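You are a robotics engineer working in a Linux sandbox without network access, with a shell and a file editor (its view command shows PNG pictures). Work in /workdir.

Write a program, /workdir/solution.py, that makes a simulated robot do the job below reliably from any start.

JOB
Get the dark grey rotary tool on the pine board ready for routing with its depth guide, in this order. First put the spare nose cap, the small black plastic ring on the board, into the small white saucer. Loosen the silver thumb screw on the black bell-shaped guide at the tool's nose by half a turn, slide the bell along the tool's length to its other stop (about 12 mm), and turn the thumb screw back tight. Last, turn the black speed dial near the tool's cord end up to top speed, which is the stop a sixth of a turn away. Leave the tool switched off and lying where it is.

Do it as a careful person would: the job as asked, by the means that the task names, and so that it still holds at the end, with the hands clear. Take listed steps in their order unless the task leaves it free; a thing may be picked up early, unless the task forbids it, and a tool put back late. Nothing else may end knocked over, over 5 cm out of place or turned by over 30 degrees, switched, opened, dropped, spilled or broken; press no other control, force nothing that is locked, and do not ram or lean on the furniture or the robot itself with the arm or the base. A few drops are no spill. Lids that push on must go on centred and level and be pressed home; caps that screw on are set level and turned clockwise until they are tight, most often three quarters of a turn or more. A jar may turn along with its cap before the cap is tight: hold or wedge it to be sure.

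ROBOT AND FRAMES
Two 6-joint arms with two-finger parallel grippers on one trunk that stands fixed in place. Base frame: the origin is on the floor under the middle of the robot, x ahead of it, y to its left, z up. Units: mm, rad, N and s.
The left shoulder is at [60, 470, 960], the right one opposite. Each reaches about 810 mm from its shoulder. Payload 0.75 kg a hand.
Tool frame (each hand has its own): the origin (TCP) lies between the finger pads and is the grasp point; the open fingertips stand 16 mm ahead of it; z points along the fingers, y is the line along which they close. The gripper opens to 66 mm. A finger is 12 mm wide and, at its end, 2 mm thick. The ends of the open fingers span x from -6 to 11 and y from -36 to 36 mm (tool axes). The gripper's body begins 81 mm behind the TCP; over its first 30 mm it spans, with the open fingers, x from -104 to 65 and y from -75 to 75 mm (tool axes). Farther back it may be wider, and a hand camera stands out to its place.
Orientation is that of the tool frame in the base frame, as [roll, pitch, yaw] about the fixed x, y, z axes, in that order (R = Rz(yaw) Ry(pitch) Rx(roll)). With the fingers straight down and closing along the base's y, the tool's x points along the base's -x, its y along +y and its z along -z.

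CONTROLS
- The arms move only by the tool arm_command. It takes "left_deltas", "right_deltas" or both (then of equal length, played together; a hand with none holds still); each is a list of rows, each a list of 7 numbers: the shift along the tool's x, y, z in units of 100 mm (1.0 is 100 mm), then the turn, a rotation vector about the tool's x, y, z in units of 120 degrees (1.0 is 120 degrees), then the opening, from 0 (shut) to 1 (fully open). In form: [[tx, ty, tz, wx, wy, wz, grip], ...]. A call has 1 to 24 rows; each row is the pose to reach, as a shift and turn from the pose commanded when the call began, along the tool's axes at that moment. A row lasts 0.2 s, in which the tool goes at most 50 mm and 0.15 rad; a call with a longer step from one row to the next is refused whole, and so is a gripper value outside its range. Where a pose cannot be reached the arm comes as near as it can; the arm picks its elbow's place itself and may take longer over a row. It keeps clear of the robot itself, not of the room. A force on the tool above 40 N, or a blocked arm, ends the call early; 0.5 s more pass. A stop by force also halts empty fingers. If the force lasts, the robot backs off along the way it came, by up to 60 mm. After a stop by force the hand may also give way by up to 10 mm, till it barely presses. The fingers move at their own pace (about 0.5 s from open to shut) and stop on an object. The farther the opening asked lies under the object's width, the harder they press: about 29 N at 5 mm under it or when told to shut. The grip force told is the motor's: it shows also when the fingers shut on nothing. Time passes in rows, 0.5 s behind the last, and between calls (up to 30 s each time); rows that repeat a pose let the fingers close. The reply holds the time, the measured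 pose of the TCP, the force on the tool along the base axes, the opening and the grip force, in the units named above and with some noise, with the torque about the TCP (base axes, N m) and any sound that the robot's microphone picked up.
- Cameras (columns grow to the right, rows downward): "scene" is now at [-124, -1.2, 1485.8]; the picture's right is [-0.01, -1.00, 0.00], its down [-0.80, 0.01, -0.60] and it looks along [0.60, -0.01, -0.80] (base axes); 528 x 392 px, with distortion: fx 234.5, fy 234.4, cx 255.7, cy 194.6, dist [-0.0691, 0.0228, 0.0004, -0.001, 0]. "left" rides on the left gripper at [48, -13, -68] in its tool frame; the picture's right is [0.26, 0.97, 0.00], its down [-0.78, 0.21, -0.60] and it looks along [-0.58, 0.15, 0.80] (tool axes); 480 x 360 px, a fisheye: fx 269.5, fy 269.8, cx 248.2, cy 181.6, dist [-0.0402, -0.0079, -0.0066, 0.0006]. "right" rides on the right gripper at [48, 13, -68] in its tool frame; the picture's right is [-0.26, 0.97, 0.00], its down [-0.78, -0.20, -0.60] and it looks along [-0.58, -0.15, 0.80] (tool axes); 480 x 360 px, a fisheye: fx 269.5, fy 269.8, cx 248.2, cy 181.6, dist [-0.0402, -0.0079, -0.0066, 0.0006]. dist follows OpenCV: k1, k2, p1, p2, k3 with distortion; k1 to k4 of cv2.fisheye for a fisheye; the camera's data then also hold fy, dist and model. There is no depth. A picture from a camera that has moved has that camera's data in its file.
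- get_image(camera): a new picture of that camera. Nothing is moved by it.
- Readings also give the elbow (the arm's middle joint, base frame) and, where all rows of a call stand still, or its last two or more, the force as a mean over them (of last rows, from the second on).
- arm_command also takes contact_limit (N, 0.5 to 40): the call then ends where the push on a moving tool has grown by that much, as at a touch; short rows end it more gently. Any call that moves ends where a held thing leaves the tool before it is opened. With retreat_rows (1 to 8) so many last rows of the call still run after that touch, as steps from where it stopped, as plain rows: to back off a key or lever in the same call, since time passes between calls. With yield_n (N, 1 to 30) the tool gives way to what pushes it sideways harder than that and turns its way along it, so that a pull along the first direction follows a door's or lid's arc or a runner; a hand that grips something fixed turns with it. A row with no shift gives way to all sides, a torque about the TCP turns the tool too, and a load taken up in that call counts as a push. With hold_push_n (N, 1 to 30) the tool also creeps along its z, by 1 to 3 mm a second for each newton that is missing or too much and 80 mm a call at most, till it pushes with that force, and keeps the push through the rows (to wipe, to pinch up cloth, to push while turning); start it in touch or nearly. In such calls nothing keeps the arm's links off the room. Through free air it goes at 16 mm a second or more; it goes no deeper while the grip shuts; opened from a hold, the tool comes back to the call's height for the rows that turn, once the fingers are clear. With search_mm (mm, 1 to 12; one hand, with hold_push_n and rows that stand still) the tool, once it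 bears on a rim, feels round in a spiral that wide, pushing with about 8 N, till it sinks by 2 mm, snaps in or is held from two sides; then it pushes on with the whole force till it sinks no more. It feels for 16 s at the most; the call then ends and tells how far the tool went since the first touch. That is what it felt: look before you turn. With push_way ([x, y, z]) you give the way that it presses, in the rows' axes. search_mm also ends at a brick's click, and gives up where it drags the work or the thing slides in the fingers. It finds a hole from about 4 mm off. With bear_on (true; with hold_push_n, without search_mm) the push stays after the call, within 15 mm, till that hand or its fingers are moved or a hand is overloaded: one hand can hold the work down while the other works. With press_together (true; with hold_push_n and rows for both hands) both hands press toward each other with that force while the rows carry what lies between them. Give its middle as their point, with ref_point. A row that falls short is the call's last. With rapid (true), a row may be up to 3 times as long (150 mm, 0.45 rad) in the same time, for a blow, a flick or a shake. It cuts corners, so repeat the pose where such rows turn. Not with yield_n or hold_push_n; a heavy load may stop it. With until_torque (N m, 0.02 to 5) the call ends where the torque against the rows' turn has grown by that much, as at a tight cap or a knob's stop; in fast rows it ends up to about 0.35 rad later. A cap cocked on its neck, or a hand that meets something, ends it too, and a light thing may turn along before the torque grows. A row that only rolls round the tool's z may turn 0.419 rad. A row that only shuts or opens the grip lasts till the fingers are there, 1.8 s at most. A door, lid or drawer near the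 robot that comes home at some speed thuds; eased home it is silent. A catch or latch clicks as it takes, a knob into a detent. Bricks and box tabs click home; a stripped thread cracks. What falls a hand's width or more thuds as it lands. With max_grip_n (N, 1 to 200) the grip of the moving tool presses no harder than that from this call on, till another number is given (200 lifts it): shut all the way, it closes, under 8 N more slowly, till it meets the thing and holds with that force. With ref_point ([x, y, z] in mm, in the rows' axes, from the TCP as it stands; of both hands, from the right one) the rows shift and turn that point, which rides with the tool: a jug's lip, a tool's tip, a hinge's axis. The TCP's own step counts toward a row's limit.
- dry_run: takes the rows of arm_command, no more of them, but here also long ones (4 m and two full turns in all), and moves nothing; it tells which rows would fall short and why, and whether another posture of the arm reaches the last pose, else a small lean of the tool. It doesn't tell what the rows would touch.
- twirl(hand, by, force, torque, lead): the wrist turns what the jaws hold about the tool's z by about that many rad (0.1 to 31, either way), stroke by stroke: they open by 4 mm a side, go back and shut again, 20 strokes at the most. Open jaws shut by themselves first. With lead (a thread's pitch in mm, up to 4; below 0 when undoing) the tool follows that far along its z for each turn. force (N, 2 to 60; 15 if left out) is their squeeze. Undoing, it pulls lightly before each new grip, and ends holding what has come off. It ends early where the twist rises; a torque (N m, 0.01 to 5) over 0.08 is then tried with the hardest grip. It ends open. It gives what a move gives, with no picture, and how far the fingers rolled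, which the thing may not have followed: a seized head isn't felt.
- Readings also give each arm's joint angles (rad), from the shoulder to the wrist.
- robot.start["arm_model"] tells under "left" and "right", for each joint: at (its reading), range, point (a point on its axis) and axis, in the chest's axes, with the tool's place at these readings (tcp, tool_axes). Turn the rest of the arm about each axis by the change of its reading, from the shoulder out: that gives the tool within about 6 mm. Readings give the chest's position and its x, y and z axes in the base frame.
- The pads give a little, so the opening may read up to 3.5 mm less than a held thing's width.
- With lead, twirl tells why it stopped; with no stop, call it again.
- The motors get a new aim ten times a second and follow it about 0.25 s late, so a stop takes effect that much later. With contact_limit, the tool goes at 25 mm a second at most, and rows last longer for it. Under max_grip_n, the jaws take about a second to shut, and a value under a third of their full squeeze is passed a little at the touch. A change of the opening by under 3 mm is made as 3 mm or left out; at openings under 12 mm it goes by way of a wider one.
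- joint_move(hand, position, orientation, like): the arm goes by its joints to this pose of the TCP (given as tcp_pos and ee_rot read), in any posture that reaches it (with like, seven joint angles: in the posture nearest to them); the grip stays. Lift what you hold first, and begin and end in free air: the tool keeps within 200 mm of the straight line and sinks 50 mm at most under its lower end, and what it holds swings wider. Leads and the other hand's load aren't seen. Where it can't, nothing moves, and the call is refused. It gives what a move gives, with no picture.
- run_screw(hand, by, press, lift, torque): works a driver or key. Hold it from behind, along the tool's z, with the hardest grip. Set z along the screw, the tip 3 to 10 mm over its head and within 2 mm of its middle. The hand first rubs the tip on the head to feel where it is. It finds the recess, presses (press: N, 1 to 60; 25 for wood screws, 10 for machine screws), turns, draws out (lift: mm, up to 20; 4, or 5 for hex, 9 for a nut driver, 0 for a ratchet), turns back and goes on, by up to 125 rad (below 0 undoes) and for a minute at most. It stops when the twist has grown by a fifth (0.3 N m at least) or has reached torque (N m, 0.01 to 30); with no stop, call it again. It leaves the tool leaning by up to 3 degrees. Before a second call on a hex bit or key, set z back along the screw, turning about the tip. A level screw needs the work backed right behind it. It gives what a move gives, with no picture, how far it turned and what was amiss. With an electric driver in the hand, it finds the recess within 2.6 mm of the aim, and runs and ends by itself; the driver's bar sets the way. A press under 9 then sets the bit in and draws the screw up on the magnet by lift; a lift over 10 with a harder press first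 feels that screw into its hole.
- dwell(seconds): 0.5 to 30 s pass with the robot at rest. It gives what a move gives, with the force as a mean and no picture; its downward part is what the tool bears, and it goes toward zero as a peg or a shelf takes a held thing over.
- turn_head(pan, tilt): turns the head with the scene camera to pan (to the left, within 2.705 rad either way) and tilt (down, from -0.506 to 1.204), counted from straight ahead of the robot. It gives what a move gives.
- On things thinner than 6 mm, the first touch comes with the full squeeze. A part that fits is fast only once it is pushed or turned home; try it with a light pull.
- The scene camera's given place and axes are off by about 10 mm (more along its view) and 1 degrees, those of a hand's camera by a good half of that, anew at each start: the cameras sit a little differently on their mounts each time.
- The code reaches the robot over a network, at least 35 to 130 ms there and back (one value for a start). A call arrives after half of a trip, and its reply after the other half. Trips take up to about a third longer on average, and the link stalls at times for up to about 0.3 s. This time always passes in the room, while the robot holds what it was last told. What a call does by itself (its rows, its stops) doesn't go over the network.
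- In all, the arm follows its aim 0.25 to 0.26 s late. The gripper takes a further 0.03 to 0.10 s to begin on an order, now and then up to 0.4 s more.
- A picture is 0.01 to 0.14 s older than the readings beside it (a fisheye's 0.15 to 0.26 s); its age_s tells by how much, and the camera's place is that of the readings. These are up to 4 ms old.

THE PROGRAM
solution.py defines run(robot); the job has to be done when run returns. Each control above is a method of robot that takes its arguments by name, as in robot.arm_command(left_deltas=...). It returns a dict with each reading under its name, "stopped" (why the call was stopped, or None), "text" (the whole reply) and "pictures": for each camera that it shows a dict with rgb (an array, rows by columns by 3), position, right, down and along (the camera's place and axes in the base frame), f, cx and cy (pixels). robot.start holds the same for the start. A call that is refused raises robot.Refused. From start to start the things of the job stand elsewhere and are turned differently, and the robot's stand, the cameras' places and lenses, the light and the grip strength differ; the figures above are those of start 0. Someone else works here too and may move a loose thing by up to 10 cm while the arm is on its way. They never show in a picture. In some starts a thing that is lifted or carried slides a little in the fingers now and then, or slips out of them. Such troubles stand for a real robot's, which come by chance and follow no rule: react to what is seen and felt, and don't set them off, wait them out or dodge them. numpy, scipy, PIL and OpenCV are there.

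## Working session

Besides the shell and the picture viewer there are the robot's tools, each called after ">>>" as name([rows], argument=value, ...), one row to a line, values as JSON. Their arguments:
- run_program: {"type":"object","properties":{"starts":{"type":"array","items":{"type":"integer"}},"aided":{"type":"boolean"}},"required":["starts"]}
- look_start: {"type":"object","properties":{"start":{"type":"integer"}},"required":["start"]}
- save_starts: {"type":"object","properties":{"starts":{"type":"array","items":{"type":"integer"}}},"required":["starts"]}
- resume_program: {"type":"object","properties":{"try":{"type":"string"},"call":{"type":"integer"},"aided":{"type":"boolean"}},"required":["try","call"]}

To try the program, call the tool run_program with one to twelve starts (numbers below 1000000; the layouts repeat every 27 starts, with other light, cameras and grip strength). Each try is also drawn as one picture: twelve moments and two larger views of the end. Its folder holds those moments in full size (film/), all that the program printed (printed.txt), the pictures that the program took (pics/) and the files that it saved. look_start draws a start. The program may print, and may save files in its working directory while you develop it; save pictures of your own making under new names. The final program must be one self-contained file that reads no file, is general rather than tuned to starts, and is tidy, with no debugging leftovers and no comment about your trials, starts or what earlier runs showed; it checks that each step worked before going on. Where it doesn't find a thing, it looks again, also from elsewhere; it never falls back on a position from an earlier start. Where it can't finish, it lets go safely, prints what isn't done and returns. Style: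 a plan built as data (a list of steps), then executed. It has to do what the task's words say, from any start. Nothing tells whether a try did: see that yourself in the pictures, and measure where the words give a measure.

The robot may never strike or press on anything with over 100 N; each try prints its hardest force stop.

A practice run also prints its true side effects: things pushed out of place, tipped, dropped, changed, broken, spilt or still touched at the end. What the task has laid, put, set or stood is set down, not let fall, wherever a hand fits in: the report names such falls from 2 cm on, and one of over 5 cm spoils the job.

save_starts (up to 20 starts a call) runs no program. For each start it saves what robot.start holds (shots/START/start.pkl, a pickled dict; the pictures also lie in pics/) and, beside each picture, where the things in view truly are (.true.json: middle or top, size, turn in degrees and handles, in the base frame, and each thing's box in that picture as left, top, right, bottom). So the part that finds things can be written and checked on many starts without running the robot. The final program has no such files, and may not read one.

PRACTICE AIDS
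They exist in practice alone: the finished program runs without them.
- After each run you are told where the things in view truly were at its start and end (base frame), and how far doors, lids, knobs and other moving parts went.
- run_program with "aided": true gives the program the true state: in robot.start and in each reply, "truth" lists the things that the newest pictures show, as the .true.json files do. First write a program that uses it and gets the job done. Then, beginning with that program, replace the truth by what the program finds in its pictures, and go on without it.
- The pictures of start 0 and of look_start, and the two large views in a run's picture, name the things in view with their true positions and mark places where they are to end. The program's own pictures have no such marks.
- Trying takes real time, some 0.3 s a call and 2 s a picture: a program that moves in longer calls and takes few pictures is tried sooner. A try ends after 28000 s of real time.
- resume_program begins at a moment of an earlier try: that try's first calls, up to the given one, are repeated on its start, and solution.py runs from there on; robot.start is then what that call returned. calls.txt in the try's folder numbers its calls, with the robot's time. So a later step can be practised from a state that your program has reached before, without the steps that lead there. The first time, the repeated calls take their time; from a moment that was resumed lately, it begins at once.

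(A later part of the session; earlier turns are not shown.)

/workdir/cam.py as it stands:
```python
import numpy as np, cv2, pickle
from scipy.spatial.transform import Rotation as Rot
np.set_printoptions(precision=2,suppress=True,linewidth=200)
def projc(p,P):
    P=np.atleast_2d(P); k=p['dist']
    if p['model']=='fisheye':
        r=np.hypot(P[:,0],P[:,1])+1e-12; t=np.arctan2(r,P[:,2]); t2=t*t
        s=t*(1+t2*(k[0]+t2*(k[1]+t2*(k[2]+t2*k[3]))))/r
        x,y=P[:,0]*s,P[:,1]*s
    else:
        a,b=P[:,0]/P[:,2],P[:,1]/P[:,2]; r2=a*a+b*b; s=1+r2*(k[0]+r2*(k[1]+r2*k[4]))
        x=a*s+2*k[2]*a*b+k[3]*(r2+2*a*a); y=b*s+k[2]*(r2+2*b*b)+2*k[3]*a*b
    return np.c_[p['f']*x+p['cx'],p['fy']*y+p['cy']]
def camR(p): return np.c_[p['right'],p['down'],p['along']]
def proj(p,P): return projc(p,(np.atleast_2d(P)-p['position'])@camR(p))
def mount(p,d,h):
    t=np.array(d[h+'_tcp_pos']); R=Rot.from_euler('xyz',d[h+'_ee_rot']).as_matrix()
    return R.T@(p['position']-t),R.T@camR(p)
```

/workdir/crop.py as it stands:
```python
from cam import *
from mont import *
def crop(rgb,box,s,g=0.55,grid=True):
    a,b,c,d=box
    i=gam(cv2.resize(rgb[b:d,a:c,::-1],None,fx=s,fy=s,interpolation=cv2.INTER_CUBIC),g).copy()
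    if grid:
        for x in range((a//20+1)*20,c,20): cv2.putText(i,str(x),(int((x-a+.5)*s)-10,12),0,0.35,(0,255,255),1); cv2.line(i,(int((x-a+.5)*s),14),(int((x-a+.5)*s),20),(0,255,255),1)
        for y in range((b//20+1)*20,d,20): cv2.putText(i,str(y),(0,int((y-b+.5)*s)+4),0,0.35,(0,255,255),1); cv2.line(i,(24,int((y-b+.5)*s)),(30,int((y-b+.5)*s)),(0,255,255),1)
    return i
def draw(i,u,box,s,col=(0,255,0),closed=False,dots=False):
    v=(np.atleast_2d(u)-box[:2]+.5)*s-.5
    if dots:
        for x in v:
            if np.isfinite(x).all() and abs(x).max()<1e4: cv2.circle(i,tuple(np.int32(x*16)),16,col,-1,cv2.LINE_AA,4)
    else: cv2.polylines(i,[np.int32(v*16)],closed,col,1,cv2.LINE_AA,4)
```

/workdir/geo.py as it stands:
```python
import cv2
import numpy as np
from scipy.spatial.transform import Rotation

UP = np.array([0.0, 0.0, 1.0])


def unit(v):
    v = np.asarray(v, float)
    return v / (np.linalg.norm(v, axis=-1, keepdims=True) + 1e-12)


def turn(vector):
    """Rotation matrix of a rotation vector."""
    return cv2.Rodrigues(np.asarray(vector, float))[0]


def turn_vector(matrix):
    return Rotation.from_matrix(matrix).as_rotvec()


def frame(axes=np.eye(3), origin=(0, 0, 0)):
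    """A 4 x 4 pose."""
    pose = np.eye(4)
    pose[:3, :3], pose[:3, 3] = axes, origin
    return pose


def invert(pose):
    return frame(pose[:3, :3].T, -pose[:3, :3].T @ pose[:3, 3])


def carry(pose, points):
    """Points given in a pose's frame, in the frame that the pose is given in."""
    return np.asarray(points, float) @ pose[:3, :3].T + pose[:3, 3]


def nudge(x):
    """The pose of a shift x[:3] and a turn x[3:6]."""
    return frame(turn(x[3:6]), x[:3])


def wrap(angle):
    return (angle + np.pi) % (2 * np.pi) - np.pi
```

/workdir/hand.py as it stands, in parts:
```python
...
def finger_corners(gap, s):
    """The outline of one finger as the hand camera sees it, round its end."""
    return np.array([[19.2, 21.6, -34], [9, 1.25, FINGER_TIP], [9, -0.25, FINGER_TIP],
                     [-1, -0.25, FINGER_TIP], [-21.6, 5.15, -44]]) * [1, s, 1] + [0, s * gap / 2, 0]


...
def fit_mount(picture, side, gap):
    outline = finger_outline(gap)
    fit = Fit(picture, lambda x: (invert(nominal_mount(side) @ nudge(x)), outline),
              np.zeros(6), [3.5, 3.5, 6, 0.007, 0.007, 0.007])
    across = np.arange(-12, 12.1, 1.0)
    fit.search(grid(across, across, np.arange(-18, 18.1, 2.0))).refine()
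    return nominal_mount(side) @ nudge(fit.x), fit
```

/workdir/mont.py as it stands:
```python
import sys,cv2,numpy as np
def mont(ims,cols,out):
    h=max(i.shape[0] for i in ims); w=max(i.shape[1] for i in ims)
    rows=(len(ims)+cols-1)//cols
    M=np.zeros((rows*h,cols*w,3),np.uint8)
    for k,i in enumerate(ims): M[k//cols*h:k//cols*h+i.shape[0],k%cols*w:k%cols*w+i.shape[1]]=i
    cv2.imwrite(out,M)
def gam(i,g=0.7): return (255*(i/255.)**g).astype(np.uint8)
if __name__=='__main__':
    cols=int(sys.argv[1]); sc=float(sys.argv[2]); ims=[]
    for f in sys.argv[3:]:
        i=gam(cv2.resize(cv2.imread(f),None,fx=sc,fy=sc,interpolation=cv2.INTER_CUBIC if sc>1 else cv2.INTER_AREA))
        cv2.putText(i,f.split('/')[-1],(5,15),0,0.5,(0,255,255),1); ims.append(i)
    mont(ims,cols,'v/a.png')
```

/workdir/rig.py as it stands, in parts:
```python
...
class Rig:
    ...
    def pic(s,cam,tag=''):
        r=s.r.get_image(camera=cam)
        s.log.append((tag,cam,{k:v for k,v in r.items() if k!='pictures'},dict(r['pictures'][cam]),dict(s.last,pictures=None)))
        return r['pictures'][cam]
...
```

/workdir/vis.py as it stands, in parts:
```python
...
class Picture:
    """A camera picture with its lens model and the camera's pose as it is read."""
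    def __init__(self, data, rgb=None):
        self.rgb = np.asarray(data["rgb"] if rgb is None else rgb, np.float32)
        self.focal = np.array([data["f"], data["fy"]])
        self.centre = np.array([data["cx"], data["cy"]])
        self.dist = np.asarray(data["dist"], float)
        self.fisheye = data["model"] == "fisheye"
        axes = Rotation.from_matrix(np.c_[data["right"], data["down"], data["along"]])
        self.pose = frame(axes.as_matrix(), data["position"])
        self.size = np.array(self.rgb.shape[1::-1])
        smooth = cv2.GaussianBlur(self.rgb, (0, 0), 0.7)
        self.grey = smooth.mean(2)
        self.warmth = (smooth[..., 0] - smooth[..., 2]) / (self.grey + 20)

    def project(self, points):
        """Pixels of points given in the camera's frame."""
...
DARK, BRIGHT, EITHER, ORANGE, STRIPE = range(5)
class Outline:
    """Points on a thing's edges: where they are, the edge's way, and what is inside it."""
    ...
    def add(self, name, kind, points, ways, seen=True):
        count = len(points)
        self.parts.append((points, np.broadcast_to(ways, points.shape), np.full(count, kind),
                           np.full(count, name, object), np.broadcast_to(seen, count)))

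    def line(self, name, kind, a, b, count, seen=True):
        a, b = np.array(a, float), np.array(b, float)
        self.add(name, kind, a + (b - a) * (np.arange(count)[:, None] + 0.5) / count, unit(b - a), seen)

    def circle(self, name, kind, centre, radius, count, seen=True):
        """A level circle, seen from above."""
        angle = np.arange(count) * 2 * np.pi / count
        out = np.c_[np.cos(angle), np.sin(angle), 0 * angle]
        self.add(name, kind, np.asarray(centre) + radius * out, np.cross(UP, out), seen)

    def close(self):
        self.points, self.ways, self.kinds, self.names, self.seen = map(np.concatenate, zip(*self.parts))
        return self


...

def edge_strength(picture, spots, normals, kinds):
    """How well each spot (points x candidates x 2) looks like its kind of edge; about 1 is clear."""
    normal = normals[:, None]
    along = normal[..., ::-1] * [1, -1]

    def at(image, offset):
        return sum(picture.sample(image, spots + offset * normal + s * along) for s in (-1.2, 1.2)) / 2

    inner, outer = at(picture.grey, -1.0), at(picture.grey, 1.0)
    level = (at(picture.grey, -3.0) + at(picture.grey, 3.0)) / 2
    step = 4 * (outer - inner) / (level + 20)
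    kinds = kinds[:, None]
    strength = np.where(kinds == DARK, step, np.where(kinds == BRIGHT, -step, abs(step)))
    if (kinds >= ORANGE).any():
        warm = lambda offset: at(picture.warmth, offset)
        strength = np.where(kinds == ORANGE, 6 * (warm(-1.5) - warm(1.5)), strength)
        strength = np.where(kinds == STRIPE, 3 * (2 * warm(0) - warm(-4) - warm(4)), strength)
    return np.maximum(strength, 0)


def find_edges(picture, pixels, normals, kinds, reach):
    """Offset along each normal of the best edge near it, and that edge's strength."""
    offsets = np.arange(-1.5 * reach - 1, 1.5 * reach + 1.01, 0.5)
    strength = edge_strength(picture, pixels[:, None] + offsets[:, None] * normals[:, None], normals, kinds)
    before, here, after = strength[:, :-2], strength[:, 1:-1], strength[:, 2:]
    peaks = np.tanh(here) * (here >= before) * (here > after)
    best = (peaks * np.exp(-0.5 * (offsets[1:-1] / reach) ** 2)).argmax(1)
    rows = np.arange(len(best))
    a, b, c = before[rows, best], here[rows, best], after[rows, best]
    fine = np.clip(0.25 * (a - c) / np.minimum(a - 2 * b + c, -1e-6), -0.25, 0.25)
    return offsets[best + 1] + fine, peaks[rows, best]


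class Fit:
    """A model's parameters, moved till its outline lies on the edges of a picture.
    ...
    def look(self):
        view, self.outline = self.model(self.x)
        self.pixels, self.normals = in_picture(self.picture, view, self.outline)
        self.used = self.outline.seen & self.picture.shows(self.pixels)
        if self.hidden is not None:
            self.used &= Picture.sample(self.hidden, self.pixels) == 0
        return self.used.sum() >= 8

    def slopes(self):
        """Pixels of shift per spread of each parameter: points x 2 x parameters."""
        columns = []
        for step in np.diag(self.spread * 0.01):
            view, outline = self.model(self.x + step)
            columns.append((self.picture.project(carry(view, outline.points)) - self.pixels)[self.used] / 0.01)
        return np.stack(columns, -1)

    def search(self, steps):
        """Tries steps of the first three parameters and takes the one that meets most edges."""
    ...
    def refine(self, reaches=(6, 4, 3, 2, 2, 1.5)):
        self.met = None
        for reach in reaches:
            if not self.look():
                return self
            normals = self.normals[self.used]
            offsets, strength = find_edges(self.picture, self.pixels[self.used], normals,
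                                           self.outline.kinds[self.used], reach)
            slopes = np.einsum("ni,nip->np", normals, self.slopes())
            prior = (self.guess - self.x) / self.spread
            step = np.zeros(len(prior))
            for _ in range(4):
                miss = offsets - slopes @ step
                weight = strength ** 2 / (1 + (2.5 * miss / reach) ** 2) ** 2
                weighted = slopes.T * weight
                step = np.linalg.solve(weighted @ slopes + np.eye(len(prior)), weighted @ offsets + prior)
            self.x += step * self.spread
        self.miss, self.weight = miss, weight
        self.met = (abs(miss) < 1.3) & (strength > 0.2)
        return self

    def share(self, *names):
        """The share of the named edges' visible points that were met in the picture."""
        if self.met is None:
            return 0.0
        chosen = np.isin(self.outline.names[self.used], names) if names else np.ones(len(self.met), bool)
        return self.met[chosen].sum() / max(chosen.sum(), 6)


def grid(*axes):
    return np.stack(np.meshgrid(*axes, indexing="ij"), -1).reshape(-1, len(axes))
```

View /workdir/v/a.png

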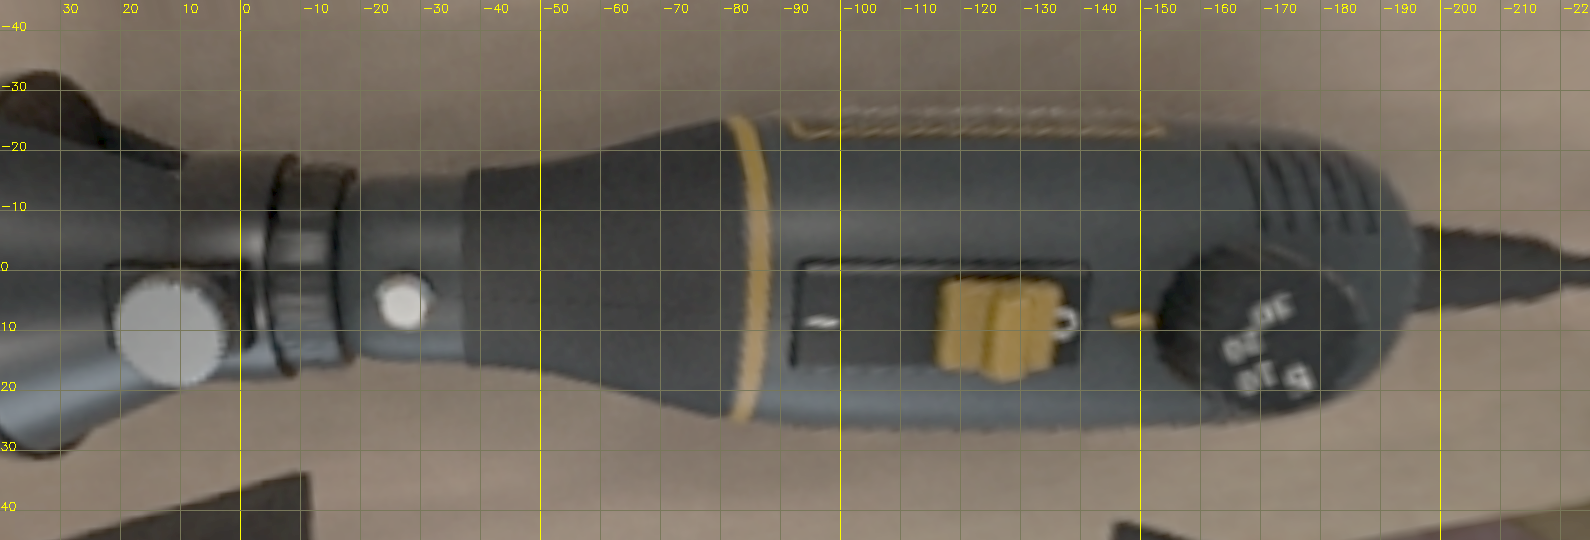

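```bash
cd /workdir; python3 - <<'E'
s=open('vis.py').read()
s=s.replace("""        self.grey = smooth.mean(2)
""","""        self.red, self.blue, self.grey = smooth[..., 0].copy(), smooth[..., 2].copy(), smooth.mean(2)
""")
a=s.index("    inner, outer = at(picture.grey"); b=s.index("def find_edges")
s=s[:a]+'''    def step(image):
        return 4 * (at(image, 1.0) - at(image, -1.0)) / ((at(image, 3.0) + at(image, -3.0)) / 2 + 20)

    if kind == DARK:
        return step(picture.red)
    if kind == BRIGHT:
        return -step(picture.blue)
    if kind == EITHER:
        return abs(step(picture.grey))
    if kind == ORANGE:
        return 4 * (at(picture.warmth, -1.5) - at(picture.warmth, 1.5))
    return 2 * (2 * at(picture.warmth, 0) - at(picture.warmth, -4) - at(picture.warmth, 4))


def edge_strength(picture, spots, normals, kinds):
    """How well each spot (points x candidates x 2) looks like its kind of edge; about 1 is clear."""
    strength = np.zeros(spots.shape[:2])
    for kind in set(kinds):
        chosen = kinds == kind
        strength[chosen] = edge_response(picture, spots[chosen], normals[chosen], kind)
    return np.maximum(strength, 0)


'''+s[b:]
s=s.replace('''def edge_strength(picture, spots, normals, kinds):
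    """How well each spot (points x candidates x 2) looks like its kind of edge; about 1 is clear."""
    normal = ''','''def edge_response(picture, spots, normals, kind):
    normal = ''')
open('vis.py','w').write(s)
E
cat > toolfit.py <<'E'
from hand import *
from crop import *
def handpose(l,h): return frame(Rotation.from_euler('xyz',l[h+'_ee_rot']).as_matrix(),l[h+'_tcp_pos'])
BU=np.array([-39,-50,-60,-70,-80,-90,-105,-120,-135,-150,-162,-172,-180,-186.])
P0=dict(rim_f=33,rim_b=29,rim_r=30.5,cone_a=28,cone_b=18,collar=18.3,nut=16.8,neck=15.3,ring_u=-82,ring_r=25.4,
  knob_r=7.5,knob_top=32,knob_bot=26.5,lock_u=-29.4,lock_r=3.3,lock_top=20,dial_u=-146,dial_r=11,dial_top=36,dial_bot=25,
  sw_a=-105,sw_b=-119,sw_y=6,sw_z=29,mark_z=26,boss_y=6,boss_z=23.5,boss_a=13,boss_b=-6,
  **{f'b{i}':r for i,r in enumerate([16.3,17.6,20,22.7,25,25.5,25.7,25.8,25.5,24.8,23.5,21.5,18.5,13.5])})
def solid(G,slide,P):
    u=P[...,0]; r=np.hypot(P[...,1],P[...,2]); B=[G[f'b{i}'] for i in range(14)]
    body=np.interp(u,np.r_[-215,-191,-190,BU[::-1],-38,-18.1,-18,-7,5,5.1],np.r_[4,7,8,B[::-1],G['neck'],G['neck'],G['nut'],G['nut'],14,0],left=0,right=0)
    bell=np.interp(u-slide,[-7,8,G['rim_b']-.1,G['rim_b'],G['rim_f']],[G['collar'],G['collar'],G['cone_a'],G['rim_r'],G['rim_r']],left=0,right=0)
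    ins=r<np.maximum(body,bell)
    for c,rr,top in((slide,G['knob_r'],G['knob_top']),(G['dial_u'],G['dial_r'],G['dial_top'])):
        ins|=(np.hypot(u-c,P[...,1])<rr)&(P[...,2]>0)&(P[...,2]<top)
    return ins
def tool_outline(G,eye,slide,test=True):
    o=Outline(); X=np.array([1.,0,0])
    def rim(name,kind,P,W,out):
        n=unit(np.cross(W,eye-P)); f=np.sign((n*out).sum(1))[:,None]; o.add(name,kind,P,W*f)
    def sides(name,u,r,dr):
        rho=np.hypot(eye[1],eye[2]); a=np.arccos(np.clip((r-dr*(u-eye[0]))/rho,-1,1))
        for s in(-1,1):
            ph=np.arctan2(eye[2],eye[1])+s*a; out=np.c_[0*u,np.cos(ph),np.sin(ph)]
            rim(name,DARK,u[:,None]*X+r[:,None]*out,unit(X+dr[:,None]*out),out)
    def seg(name,u0,r0,u1,r1,n):
        t=(np.arange(n)+.5)/n; sides(name,u0+(u1-u0)*t,r0+(r1-r0)*t,np.full(n,(r1-r0)/(u1-u0)))
    B=[G[f'b{i}'] for i in range(14)]
    for i in range(13): seg('body',BU[i],B[i],BU[i+1],B[i+1],3)
    seg('neck',-20,G['neck'],-36,G['neck'],5); seg('neck',-10,G['nut'],-17,G['nut'],2)
    seg('bell',slide+7,G['collar'],slide-6,G['collar'],4); seg('bell',slide+G['rim_b']-2,G['cone_a']-1,slide+9,G['cone_b']+.5,5)
    a=np.arange(40)*2*np.pi/40; out=np.c_[0*a,np.cos(a),np.sin(a)]
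    for u in(G['rim_f'],G['rim_b']): rim('bell',DARK,(u+slide)*X+G['rim_r']*out,np.cross(X,out),out)
    n_sil=sum(len(p[0]) for p in o.parts)
    o.add('ring',STRIPE,G['ring_u']*X+G['ring_r']*out,np.cross(X,out),((eye-G['ring_r']*out)*out).sum(1)>0.3*np.hypot(eye[1],eye[2]))
    o.circle('knob',BRIGHT,[slide,0,G['knob_top']],G['knob_r'],32)
    o.circle('lock',BRIGHT,[G['lock_u'],0,G['lock_top']],G['lock_r'],12)
    o.circle('dial',EITHER,[G['dial_u'],0,G['dial_top']],G['dial_r'],32)
    o.circle('dialb',DARK,[G['dial_u'],0,G['dial_bot']],G['dial_r'],24)
    o.circle('knobb',EITHER,[slide,0,G['knob_bot']],G['knob_r'],24)
    for nm,kind,c,r,z0,z1 in(('dials',DARK,G['dial_u'],G['dial_r'],27,35),('knobs',EITHER,slide,G['knob_r'],27.5,31)):
        d=eye[:2]-[c,0]; h=np.arccos(min(r/np.linalg.norm(d),1))
        for s in(-1,1):
            ph=np.arctan2(d[1],d[0])+s*h; out=np.array([[np.cos(ph),np.sin(ph),0]]); z=np.linspace(z0,z1,4)[:,None]
            rim(nm,kind,c*X+r*out+z*UP,UP+0*z,out)
    a,b,y,z=G['sw_a'],G['sw_b'],G['sw_y'],G['sw_z']; C=[(a,y,z),(b,y,z),(b,-y,z),(a,-y,z)]
    for i in range(4): o.line('switch',ORANGE,C[i],C[(i+1)%4],5)
    o.line('mark',STRIPE,(-129.5,0,G['mark_z']),(-133.5,0,G['mark_z']),4)
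    a,b,y,z=G['boss_a']+slide,G['boss_b']+slide,G['boss_y'],G['boss_z']; C=[(a,y,z),(b,y,z),(b,-y,z),(a,-y,z)]
    for i in range(4): o.line('boss',EITHER,C[i],C[(i+1)%4],5)
    o.close()
    if test:
        v=unit(eye-o.points); P=o.points+np.cross(o.ways,v)/np.linalg.norm(np.cross(o.ways,v),axis=1)[:,None]*0.7
        P[n_sil:]=o.points[n_sil:]+0.3*UP
        t=np.r_[-np.arange(1,60,2.5),np.arange(2,60,2.5)]; hit=solid(G,slide,P[:,None]+t[:,None]*v[:,None]); hit[n_sil:,t<0]=False
        o.seen=o.seen&~hit.any(1)
    return o
def finger_mask(pic,M,gap):
    m=np.zeros(pic.grey.shape,np.uint8)
    for s in(-1,1):
        c=finger_corners(gap,s); c=np.r_[[c[1]+(c[0]-c[1])*1.45],c[1:4],[c[3]+(c[4]-c[3])*1.6]]
        P=np.concatenate([np.linspace(a,b,12) for a,b in zip(c,c[1:])]); u=pic.project(carry(invert(M),P))
        e=-2000 if s<0 else 2000; u=np.r_[u,[[u[-1,0],900],[e,900],[e,u[0,1]]]]
        cv2.fillPoly(m,[np.int32(u)],1)
    return cv2.dilate(m,np.ones((9,9),np.uint8))
def mk(G,V,piv):
    def model(x):
        v=V@frame(origin=piv)@nudge(x)@frame(origin=-piv); return v,tool_outline(G,invert(v)[:3,3],x[6])
    return model
if __name__=='__main__':
    L=pickle.load(open('runs/006_start1/log.pkl','rb'))
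    m=np.percentile([l[3]['rgb'] for l in L],75,axis=0); M,f=fit_mount(Picture(L[0][3],m),'left',65.9)
    T=frame(np.array([unit([0,-1,.03]),[1,0,0],unit([0,.03,1])]).T,[460,76.1,808.4])
    G=dict(P0); keys=list(G); SG=np.array([0.1 if k in('dial_u',) else 3 for k in keys]); G0=np.array([P0[k] for k in keys],float)
    D=[]
    for k,l in enumerate(L):
        Tk=T.copy()
        if k>=17: Tk[:3,3]+=[8,21,0]
        p=Picture(l[3]); D.append([p,invert(handpose(l[4],'left')@M)@Tk,finger_mask(p,M,65.9),np.array([0,0,25.]) if l[0]!='D' else np.array([-146,0,25.]),None])
    for it in range(6):
        F=[]; g=np.array([G[k] for k in keys],float); H=np.diag(1/SG**2); b=H@(G0-g)
        for d in D:
            p,V,hid,piv,x0=d; f=Fit(p,mk(G,V,piv),np.zeros(7),[6,6,6,.05,.05,.05,.01],hid)
            if it<3: a=np.arange(-12,12.1,1.5); f.search(grid(a,a,[-6,0,6])).refine((12,8,6,4,3,2,2))
            else: f.x=x0.copy(); f.refine((3,2,1.5))
            d[4]=f.x; F.append(f)
            if f.share()<.4: continue
            f.look(); n=f.normals[f.used]; rc=3 if it<3 else 1.5; off,st=find_edges(p,f.pixels[f.used],n,f.outline.kinds[f.used],rc); w=st**2/(1+(off*2/rc)**2)**2
            Jx=np.einsum('ni,nip->np',n,f.slopes()); view=f.model(f.x)[0]; eye=invert(view)[:3,3]
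            Jg=np.stack([((p.project(carry(view,tool_outline({**G,k:G[k]+.01},eye,0,False).points))-p.project(carry(view,tool_outline(G,eye,0,False).points)))[f.used]*n).sum(1)/.01 for k in keys],1)
            A=np.linalg.inv((Jx.T*w)@Jx+np.eye(7)); B=(Jg.T*w)@Jx
            H+=(Jg.T*w)@Jg-B@A@B.T; b+=(Jg.T*w)@off-B@A@((Jx.T*w)@off-f.x/f.spread)
        g=g+np.linalg.solve(H,b); G=dict(zip(keys,g))
    print({k:round(float(v),1) for k,v in G.items()})
    for k,f in enumerate(F): print(k,f.x[:3].round(1),np.degrees(f.x[3:6]).round(1),'%.2f'%f.share(),*['%s %.1f'%(n,f.share(n)) for n in('body','bell','ring','knob','lock','dial','dialb','switch','mark','boss')])
    pickle.dump((G,M,[f.model(f.x)[0] for f in F]),open('toolG.pkl','wb'))
    ims=[]
    for k,b in[(2,(170,15,400,165)),(4,(190,35,420,185)),(5,(180,35,410,185)),(15,(110,30,340,180))]:
        f=F[k]; f.look(); i=crop(L[k][3]['rgb'],b,3.4); draw(i,f.pixels[f.used],b,3.4,dots=True); ims.append(i)
    mont(ims,2,'v/a.png')
E
time python3 toolfit.py
```

```text
{'rim_f': 33.9, 'rim_b': 30.0, 'rim_r': 31.5, 'cone_a': 28.8, 'cone_b': 18.3, 'collar': 18.7, 'nut': 16.8, 'neck': 15.3, 'ring_u': -80.2, 'ring_r': 25.0, 'knob_r': 7.4, 'knob_top': 32.7, 'knob_bot': 27.4, 'lock_u': -29.8, 'lock_r': 3.5, 'lock_top': 20.1, 'dial_u': -146.0, 'dial_r': 10.5, 'dial_top': 34.7, 'dial_bot': 24.5, 'sw_a': -103.9, 'sw_b': -120.1, 'sw_y': 6.8, 'sw_z': 27.7, 'mark_z': 24.7, 'boss_y': 6.5, 'boss_z': 23.7, 'boss_a': 12.7, 'boss_b': -6.6, 'b0': 16.1, 'b1': 17.3, 'b2': 19.6, 'b3': 22.8, 'b4': 24.2, 'b5': 24.9, 'b6': 25.4, 'b7': 25.3, 'b8': 25.3, 'b9': 24.8, 'b10': 24.1, 'b11': 22.0, 'b12': 15.6, 'b13': 10.3}
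0 [-1.5 -4.7  1.8] [-2.  -1.4  1.6] 0.92 body 0.9 bell 1.0 ring 1.0 knob 1.0 lock 1.0 dial 0.9 dialb 1.0 switch 0.8 mark 0.7 boss 0.7/workdir/toolfit.py:53: RuntimeWarning: invalid value encountered in divide
  v=unit(eye-o.points); P=o.points+np.cross(o.ways,v)/np.linalg.norm(np.cross(o.ways,v),axis=1)[:,None]*0.7
Traceback (most recent call last):
  File "/workdir/toolfit.py", line 95, in <module>
    for k,f in enumerate(F): print(k,f.x[:3].round(1),np.degrees(f.x[3:6]).round(1),'%.2f'%f.share(),*['%s %.1f'%(n,f.share(n)) for n in('body','bell','ring','knob','lock','dial','dialb','switch','mark','boss')])
                                                                                                                    ~~~~~~~^^^
  File "/workdir/vis.py", line 189, in share
    return self.met[chosen].sum() / max(chosen.sum(), 6)
           ~~~~~~~~^^^^^^^^
IndexError: boolean index did not match indexed array along axis 0; size of axis is 309 but size of corresponding boolean axis is 308

real	1m13.472s
user	1m13.335s
sys	0m0.302s
```

View /workdir/v/a.png

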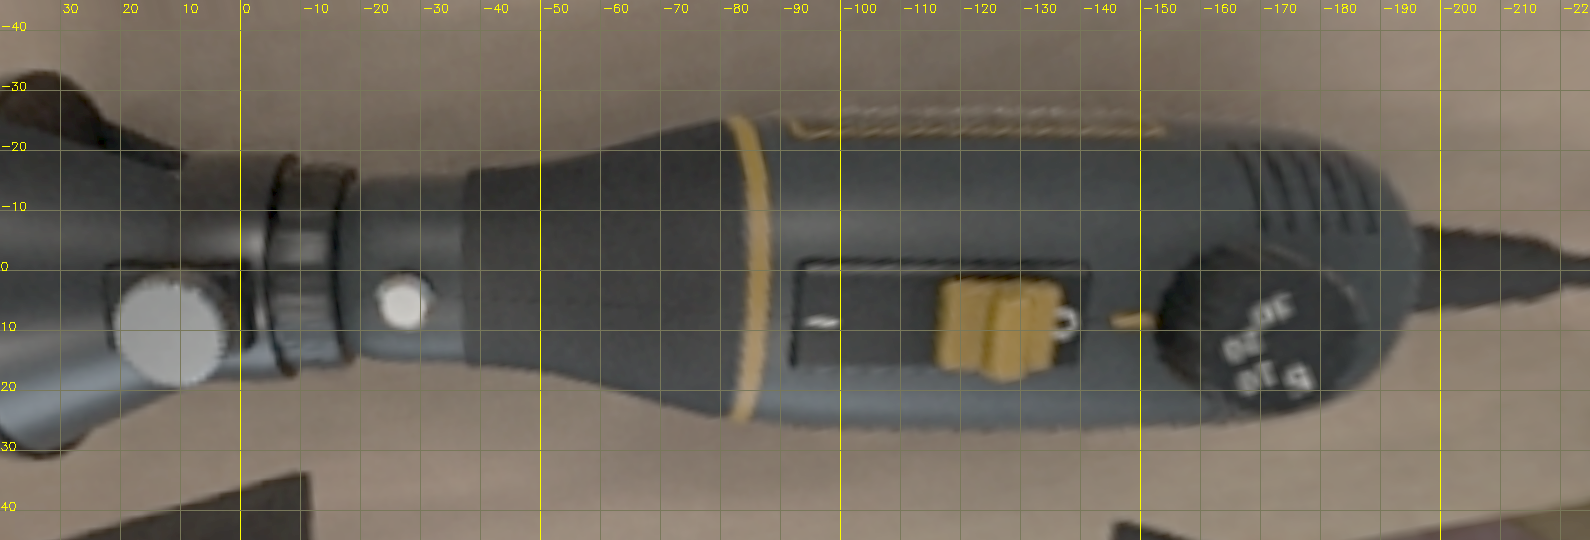

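```bash
cd /workdir; sed -i 's/        self.miss, self.weight = miss, weight/        self.miss, self.weight, self.names = miss, weight, self.outline.names[self.used]/; s/np.isin(self.outline.names\[self.used\], names)/np.isin(self.names, names)/' vis.py; sed -i 's/f=np.sign((n\*out).sum(1))\[:,None\]/f=np.where((n*out).sum(1)<0,-1,1)[:,None]/' toolfit.py; python3 toolfit.py
```

```text
{'rim_f': 33.9, 'rim_b': 30.0, 'rim_r': 31.5, 'cone_a': 28.8, 'cone_b': 18.3, 'collar': 18.7, 'nut': 16.8, 'neck': 15.3, 'ring_u': -80.2, 'ring_r': 25.0, 'knob_r': 7.4, 'knob_top': 32.7, 'knob_bot': 27.4, 'lock_u': -29.8, 'lock_r': 3.5, 'lock_top': 20.1, 'dial_u': -146.0, 'dial_r': 10.5, 'dial_top': 34.7, 'dial_bot': 24.5, 'sw_a': -103.9, 'sw_b': -120.1, 'sw_y': 6.8, 'sw_z': 27.7, 'mark_z': 24.7, 'boss_y': 6.5, 'boss_z': 23.7, 'boss_a': 12.7, 'boss_b': -6.6, 'b0': 16.1, 'b1': 17.3, 'b2': 19.6, 'b3': 22.8, 'b4': 24.2, 'b5': 24.9, 'b6': 25.4, 'b7': 25.3, 'b8': 25.3, 'b9': 24.8, 'b10': 24.1, 'b11': 22.0, 'b12': 15.6, 'b13': 10.3}
0 [-1.5 -4.7  1.8] [-2.  -1.4  1.6] 0.92 body 0.9 bell 1.0 ring 1.0 knob 1.0 lock 1.0 dial 0.9 dialb 1.0 switch 0.8 mark 0.7 boss 0.7
1 [-2.8 -2.2  2.1] [-2.  -1.2  1.9] 0.92 body 0.9 bell 0.9 ring 1.0 knob 1.0 lock 1.0 dial 0.8 dialb 1.0 switch 0.8 mark 0.7 boss 0.9
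2 [-4.  -2.9 -0. ] [-2.3 -0.6  1.7] 0.81 body 0.9 bell 0.7 ring 0.9 knob 0.7 lock 0.6 dial 0.8 dialb 1.0 switch 0.7 mark 0.7 boss 1.0
3 [-10.1   1.2  -3.3] [-3.1 -0.7  2.9] 0.69 body 0.7 bell 0.8 ring 0.8 knob 0.8 lock 1.0 dial 0.7 dialb 0.4 switch 0.1 mark 0.7 boss 0.8
4 [-16.9   4.3  -3.3] [-1.5 -0.6  3.6] 0.75 body 0.7 bell 0.6 ring 0.9 knob 1.0 lock 0.9 dial 0.9 dialb 0.9 switch 0.3 mark 0.5 boss 0.8
5 [-9.4  1.7 -2. ] [-1.9 -1.   2.9] 0.74 body 0.5 bell 0.8 ring 0.3 knob 0.9 lock 0.5 dial 0.0 dialb 0.0 switch 0.0 mark 0.0 boss 0.8
6 [-4.2 -2.3  1.8] [-2.5 -1.2  1.6] 0.83 body 0.2 bell 0.9 ring 0.0 knob 0.8 lock 0.8 dial 0.0 dialb 0.0 switch 0.0 mark 0.0 boss 0.8
7 [-2.   2.8  5.2] [-2.1 -1.7  1.6] 0.83 body 1.0 bell 0.8 ring 0.0 knob 0.9 lock 0.4 dial 0.0 dialb 0.0 switch 0.0 mark 0.0 boss 1.0
8 [-4.4 -3.3  1.6] [-2.4 -1.   1.4] 0.88 body 1.0 bell 0.9 ring 0.0 knob 0.9 lock 0.8 dial 0.0 dialb 0.0 switch 0.0 mark 0.0 boss 1.0
9 [-4.1 -3.   1.2] [-3.5 -1.2  1.4] 0.85 body 1.0 bell 0.8 ring 1.0 knob 1.0 lock 0.8 dial 0.0 dialb 0.0 switch 0.3 mark 0.0 boss 0.8
10 [-4.1 -3.   0.9] [-3.8 -1.   1.8] 0.81 body 0.7 bell 0.7 ring 1.0 knob 1.0 lock 0.8 dial 0.8 dialb 0.9 switch 0.7 mark 0.7 boss 0.8
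11 [-4.6 -3.4  1.3] [-2.4 -1.   1.5] 0.84 body 1.0 bell 0.9 ring 0.0 knob 0.9 lock 0.6 dial 0.0 dialb 0.0 switch 0.0 mark 0.0 boss 0.8
12 [-4.2 -3.1  0.1] [-2.4 -0.5  1.7] 0.81 body 0.9 bell 0.6 ring 0.9 knob 0.7 lock 0.8 dial 0.8 dialb 1.0 switch 0.7 mark 0.7 boss 1.0
13 [-5.5 -3.4 -1.4] [-3.2 -0.5  1.6] 0.80 body 1.0 bell 0.5 ring 1.0 knob 0.9 lock 0.6 dial 0.8 dialb 1.0 switch 0.8 mark 0.7 boss 0.6
14 [-2.5 -3.5 -0.6] [-2.8 -0.2  2. ] 0.85 body 0.9 bell 0.0 ring 0.0 knob 0.0 lock 0.0 dial 0.9 dialb 0.7 switch 0.8 mark 0.7 boss 0.0
15 [-2.1 -3.1  0.7] [-0.7 -1.3  2.4] 0.80 body 0.8 bell 1.0 ring 1.0 knob 0.0 lock 0.7 dial 0.5 dialb 0.7 switch 0.9 mark 0.7 boss 0.0
16 [ 0.1 -2.2  3.7] [-1.6 -1.8  1.6] 0.89 body 0.9 bell 1.0 ring 1.0 knob 0.0 lock 0.6 dial 0.8 dialb 1.0 switch 1.0 mark 0.7 boss 1.0
17 [-15.8   5.6  -0.2] [-0.5 -0.2  3. ] 0.70 body 0.6 bell 0.8 ring 1.0 knob 0.0 lock 0.0 dial 0.8 dialb 0.6 switch 0.2 mark 0.0 boss 0.9
18 [-15.4   2.2  -2.6] [-2.  -0.4  2.4] 0.81 body 0.9 bell 0.9 ring 1.0 knob 1.0 lock 0.8 dial 0.6 dialb 0.5 switch 0.3 mark 0.3 boss 0.7
19 [-1.1 -1.1  0.8] [-1.7 -1.   0.8] 0.77 body 0.6 bell 1.0 ring 1.0 knob 0.9 lock 0.8 dial 0.7 dialb 0.8 switch 0.5 mark 0.7 boss 0.6
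20 [-2.2 -1.9 -1.5] [-1.7 -0.9  0.9] 0.80 body 0.7 bell 1.0 ring 1.0 knob 1.0 lock 0.8 dial 0.6 dialb 0.8 switch 0.8 mark 0.7 boss 0.9
21 [-0.6  5.2  5.8] [1.8 1.5 1.6] 0.40 body 0.4 bell 0.1 ring 0.4 knob 0.5 lock 0.0 dial 0.8 dialb 0.9 switch 0.0 mark 0.0 boss 1.0
22 [-1.8 -6.6 -1.7] [-1.9 -1.4  1.5] 0.95 body 0.9 bell 1.0 ring 1.0 knob 1.0 lock 1.0 dial 0.8 dialb 1.0 switch 0.9 mark 0.7 boss 0.9
```

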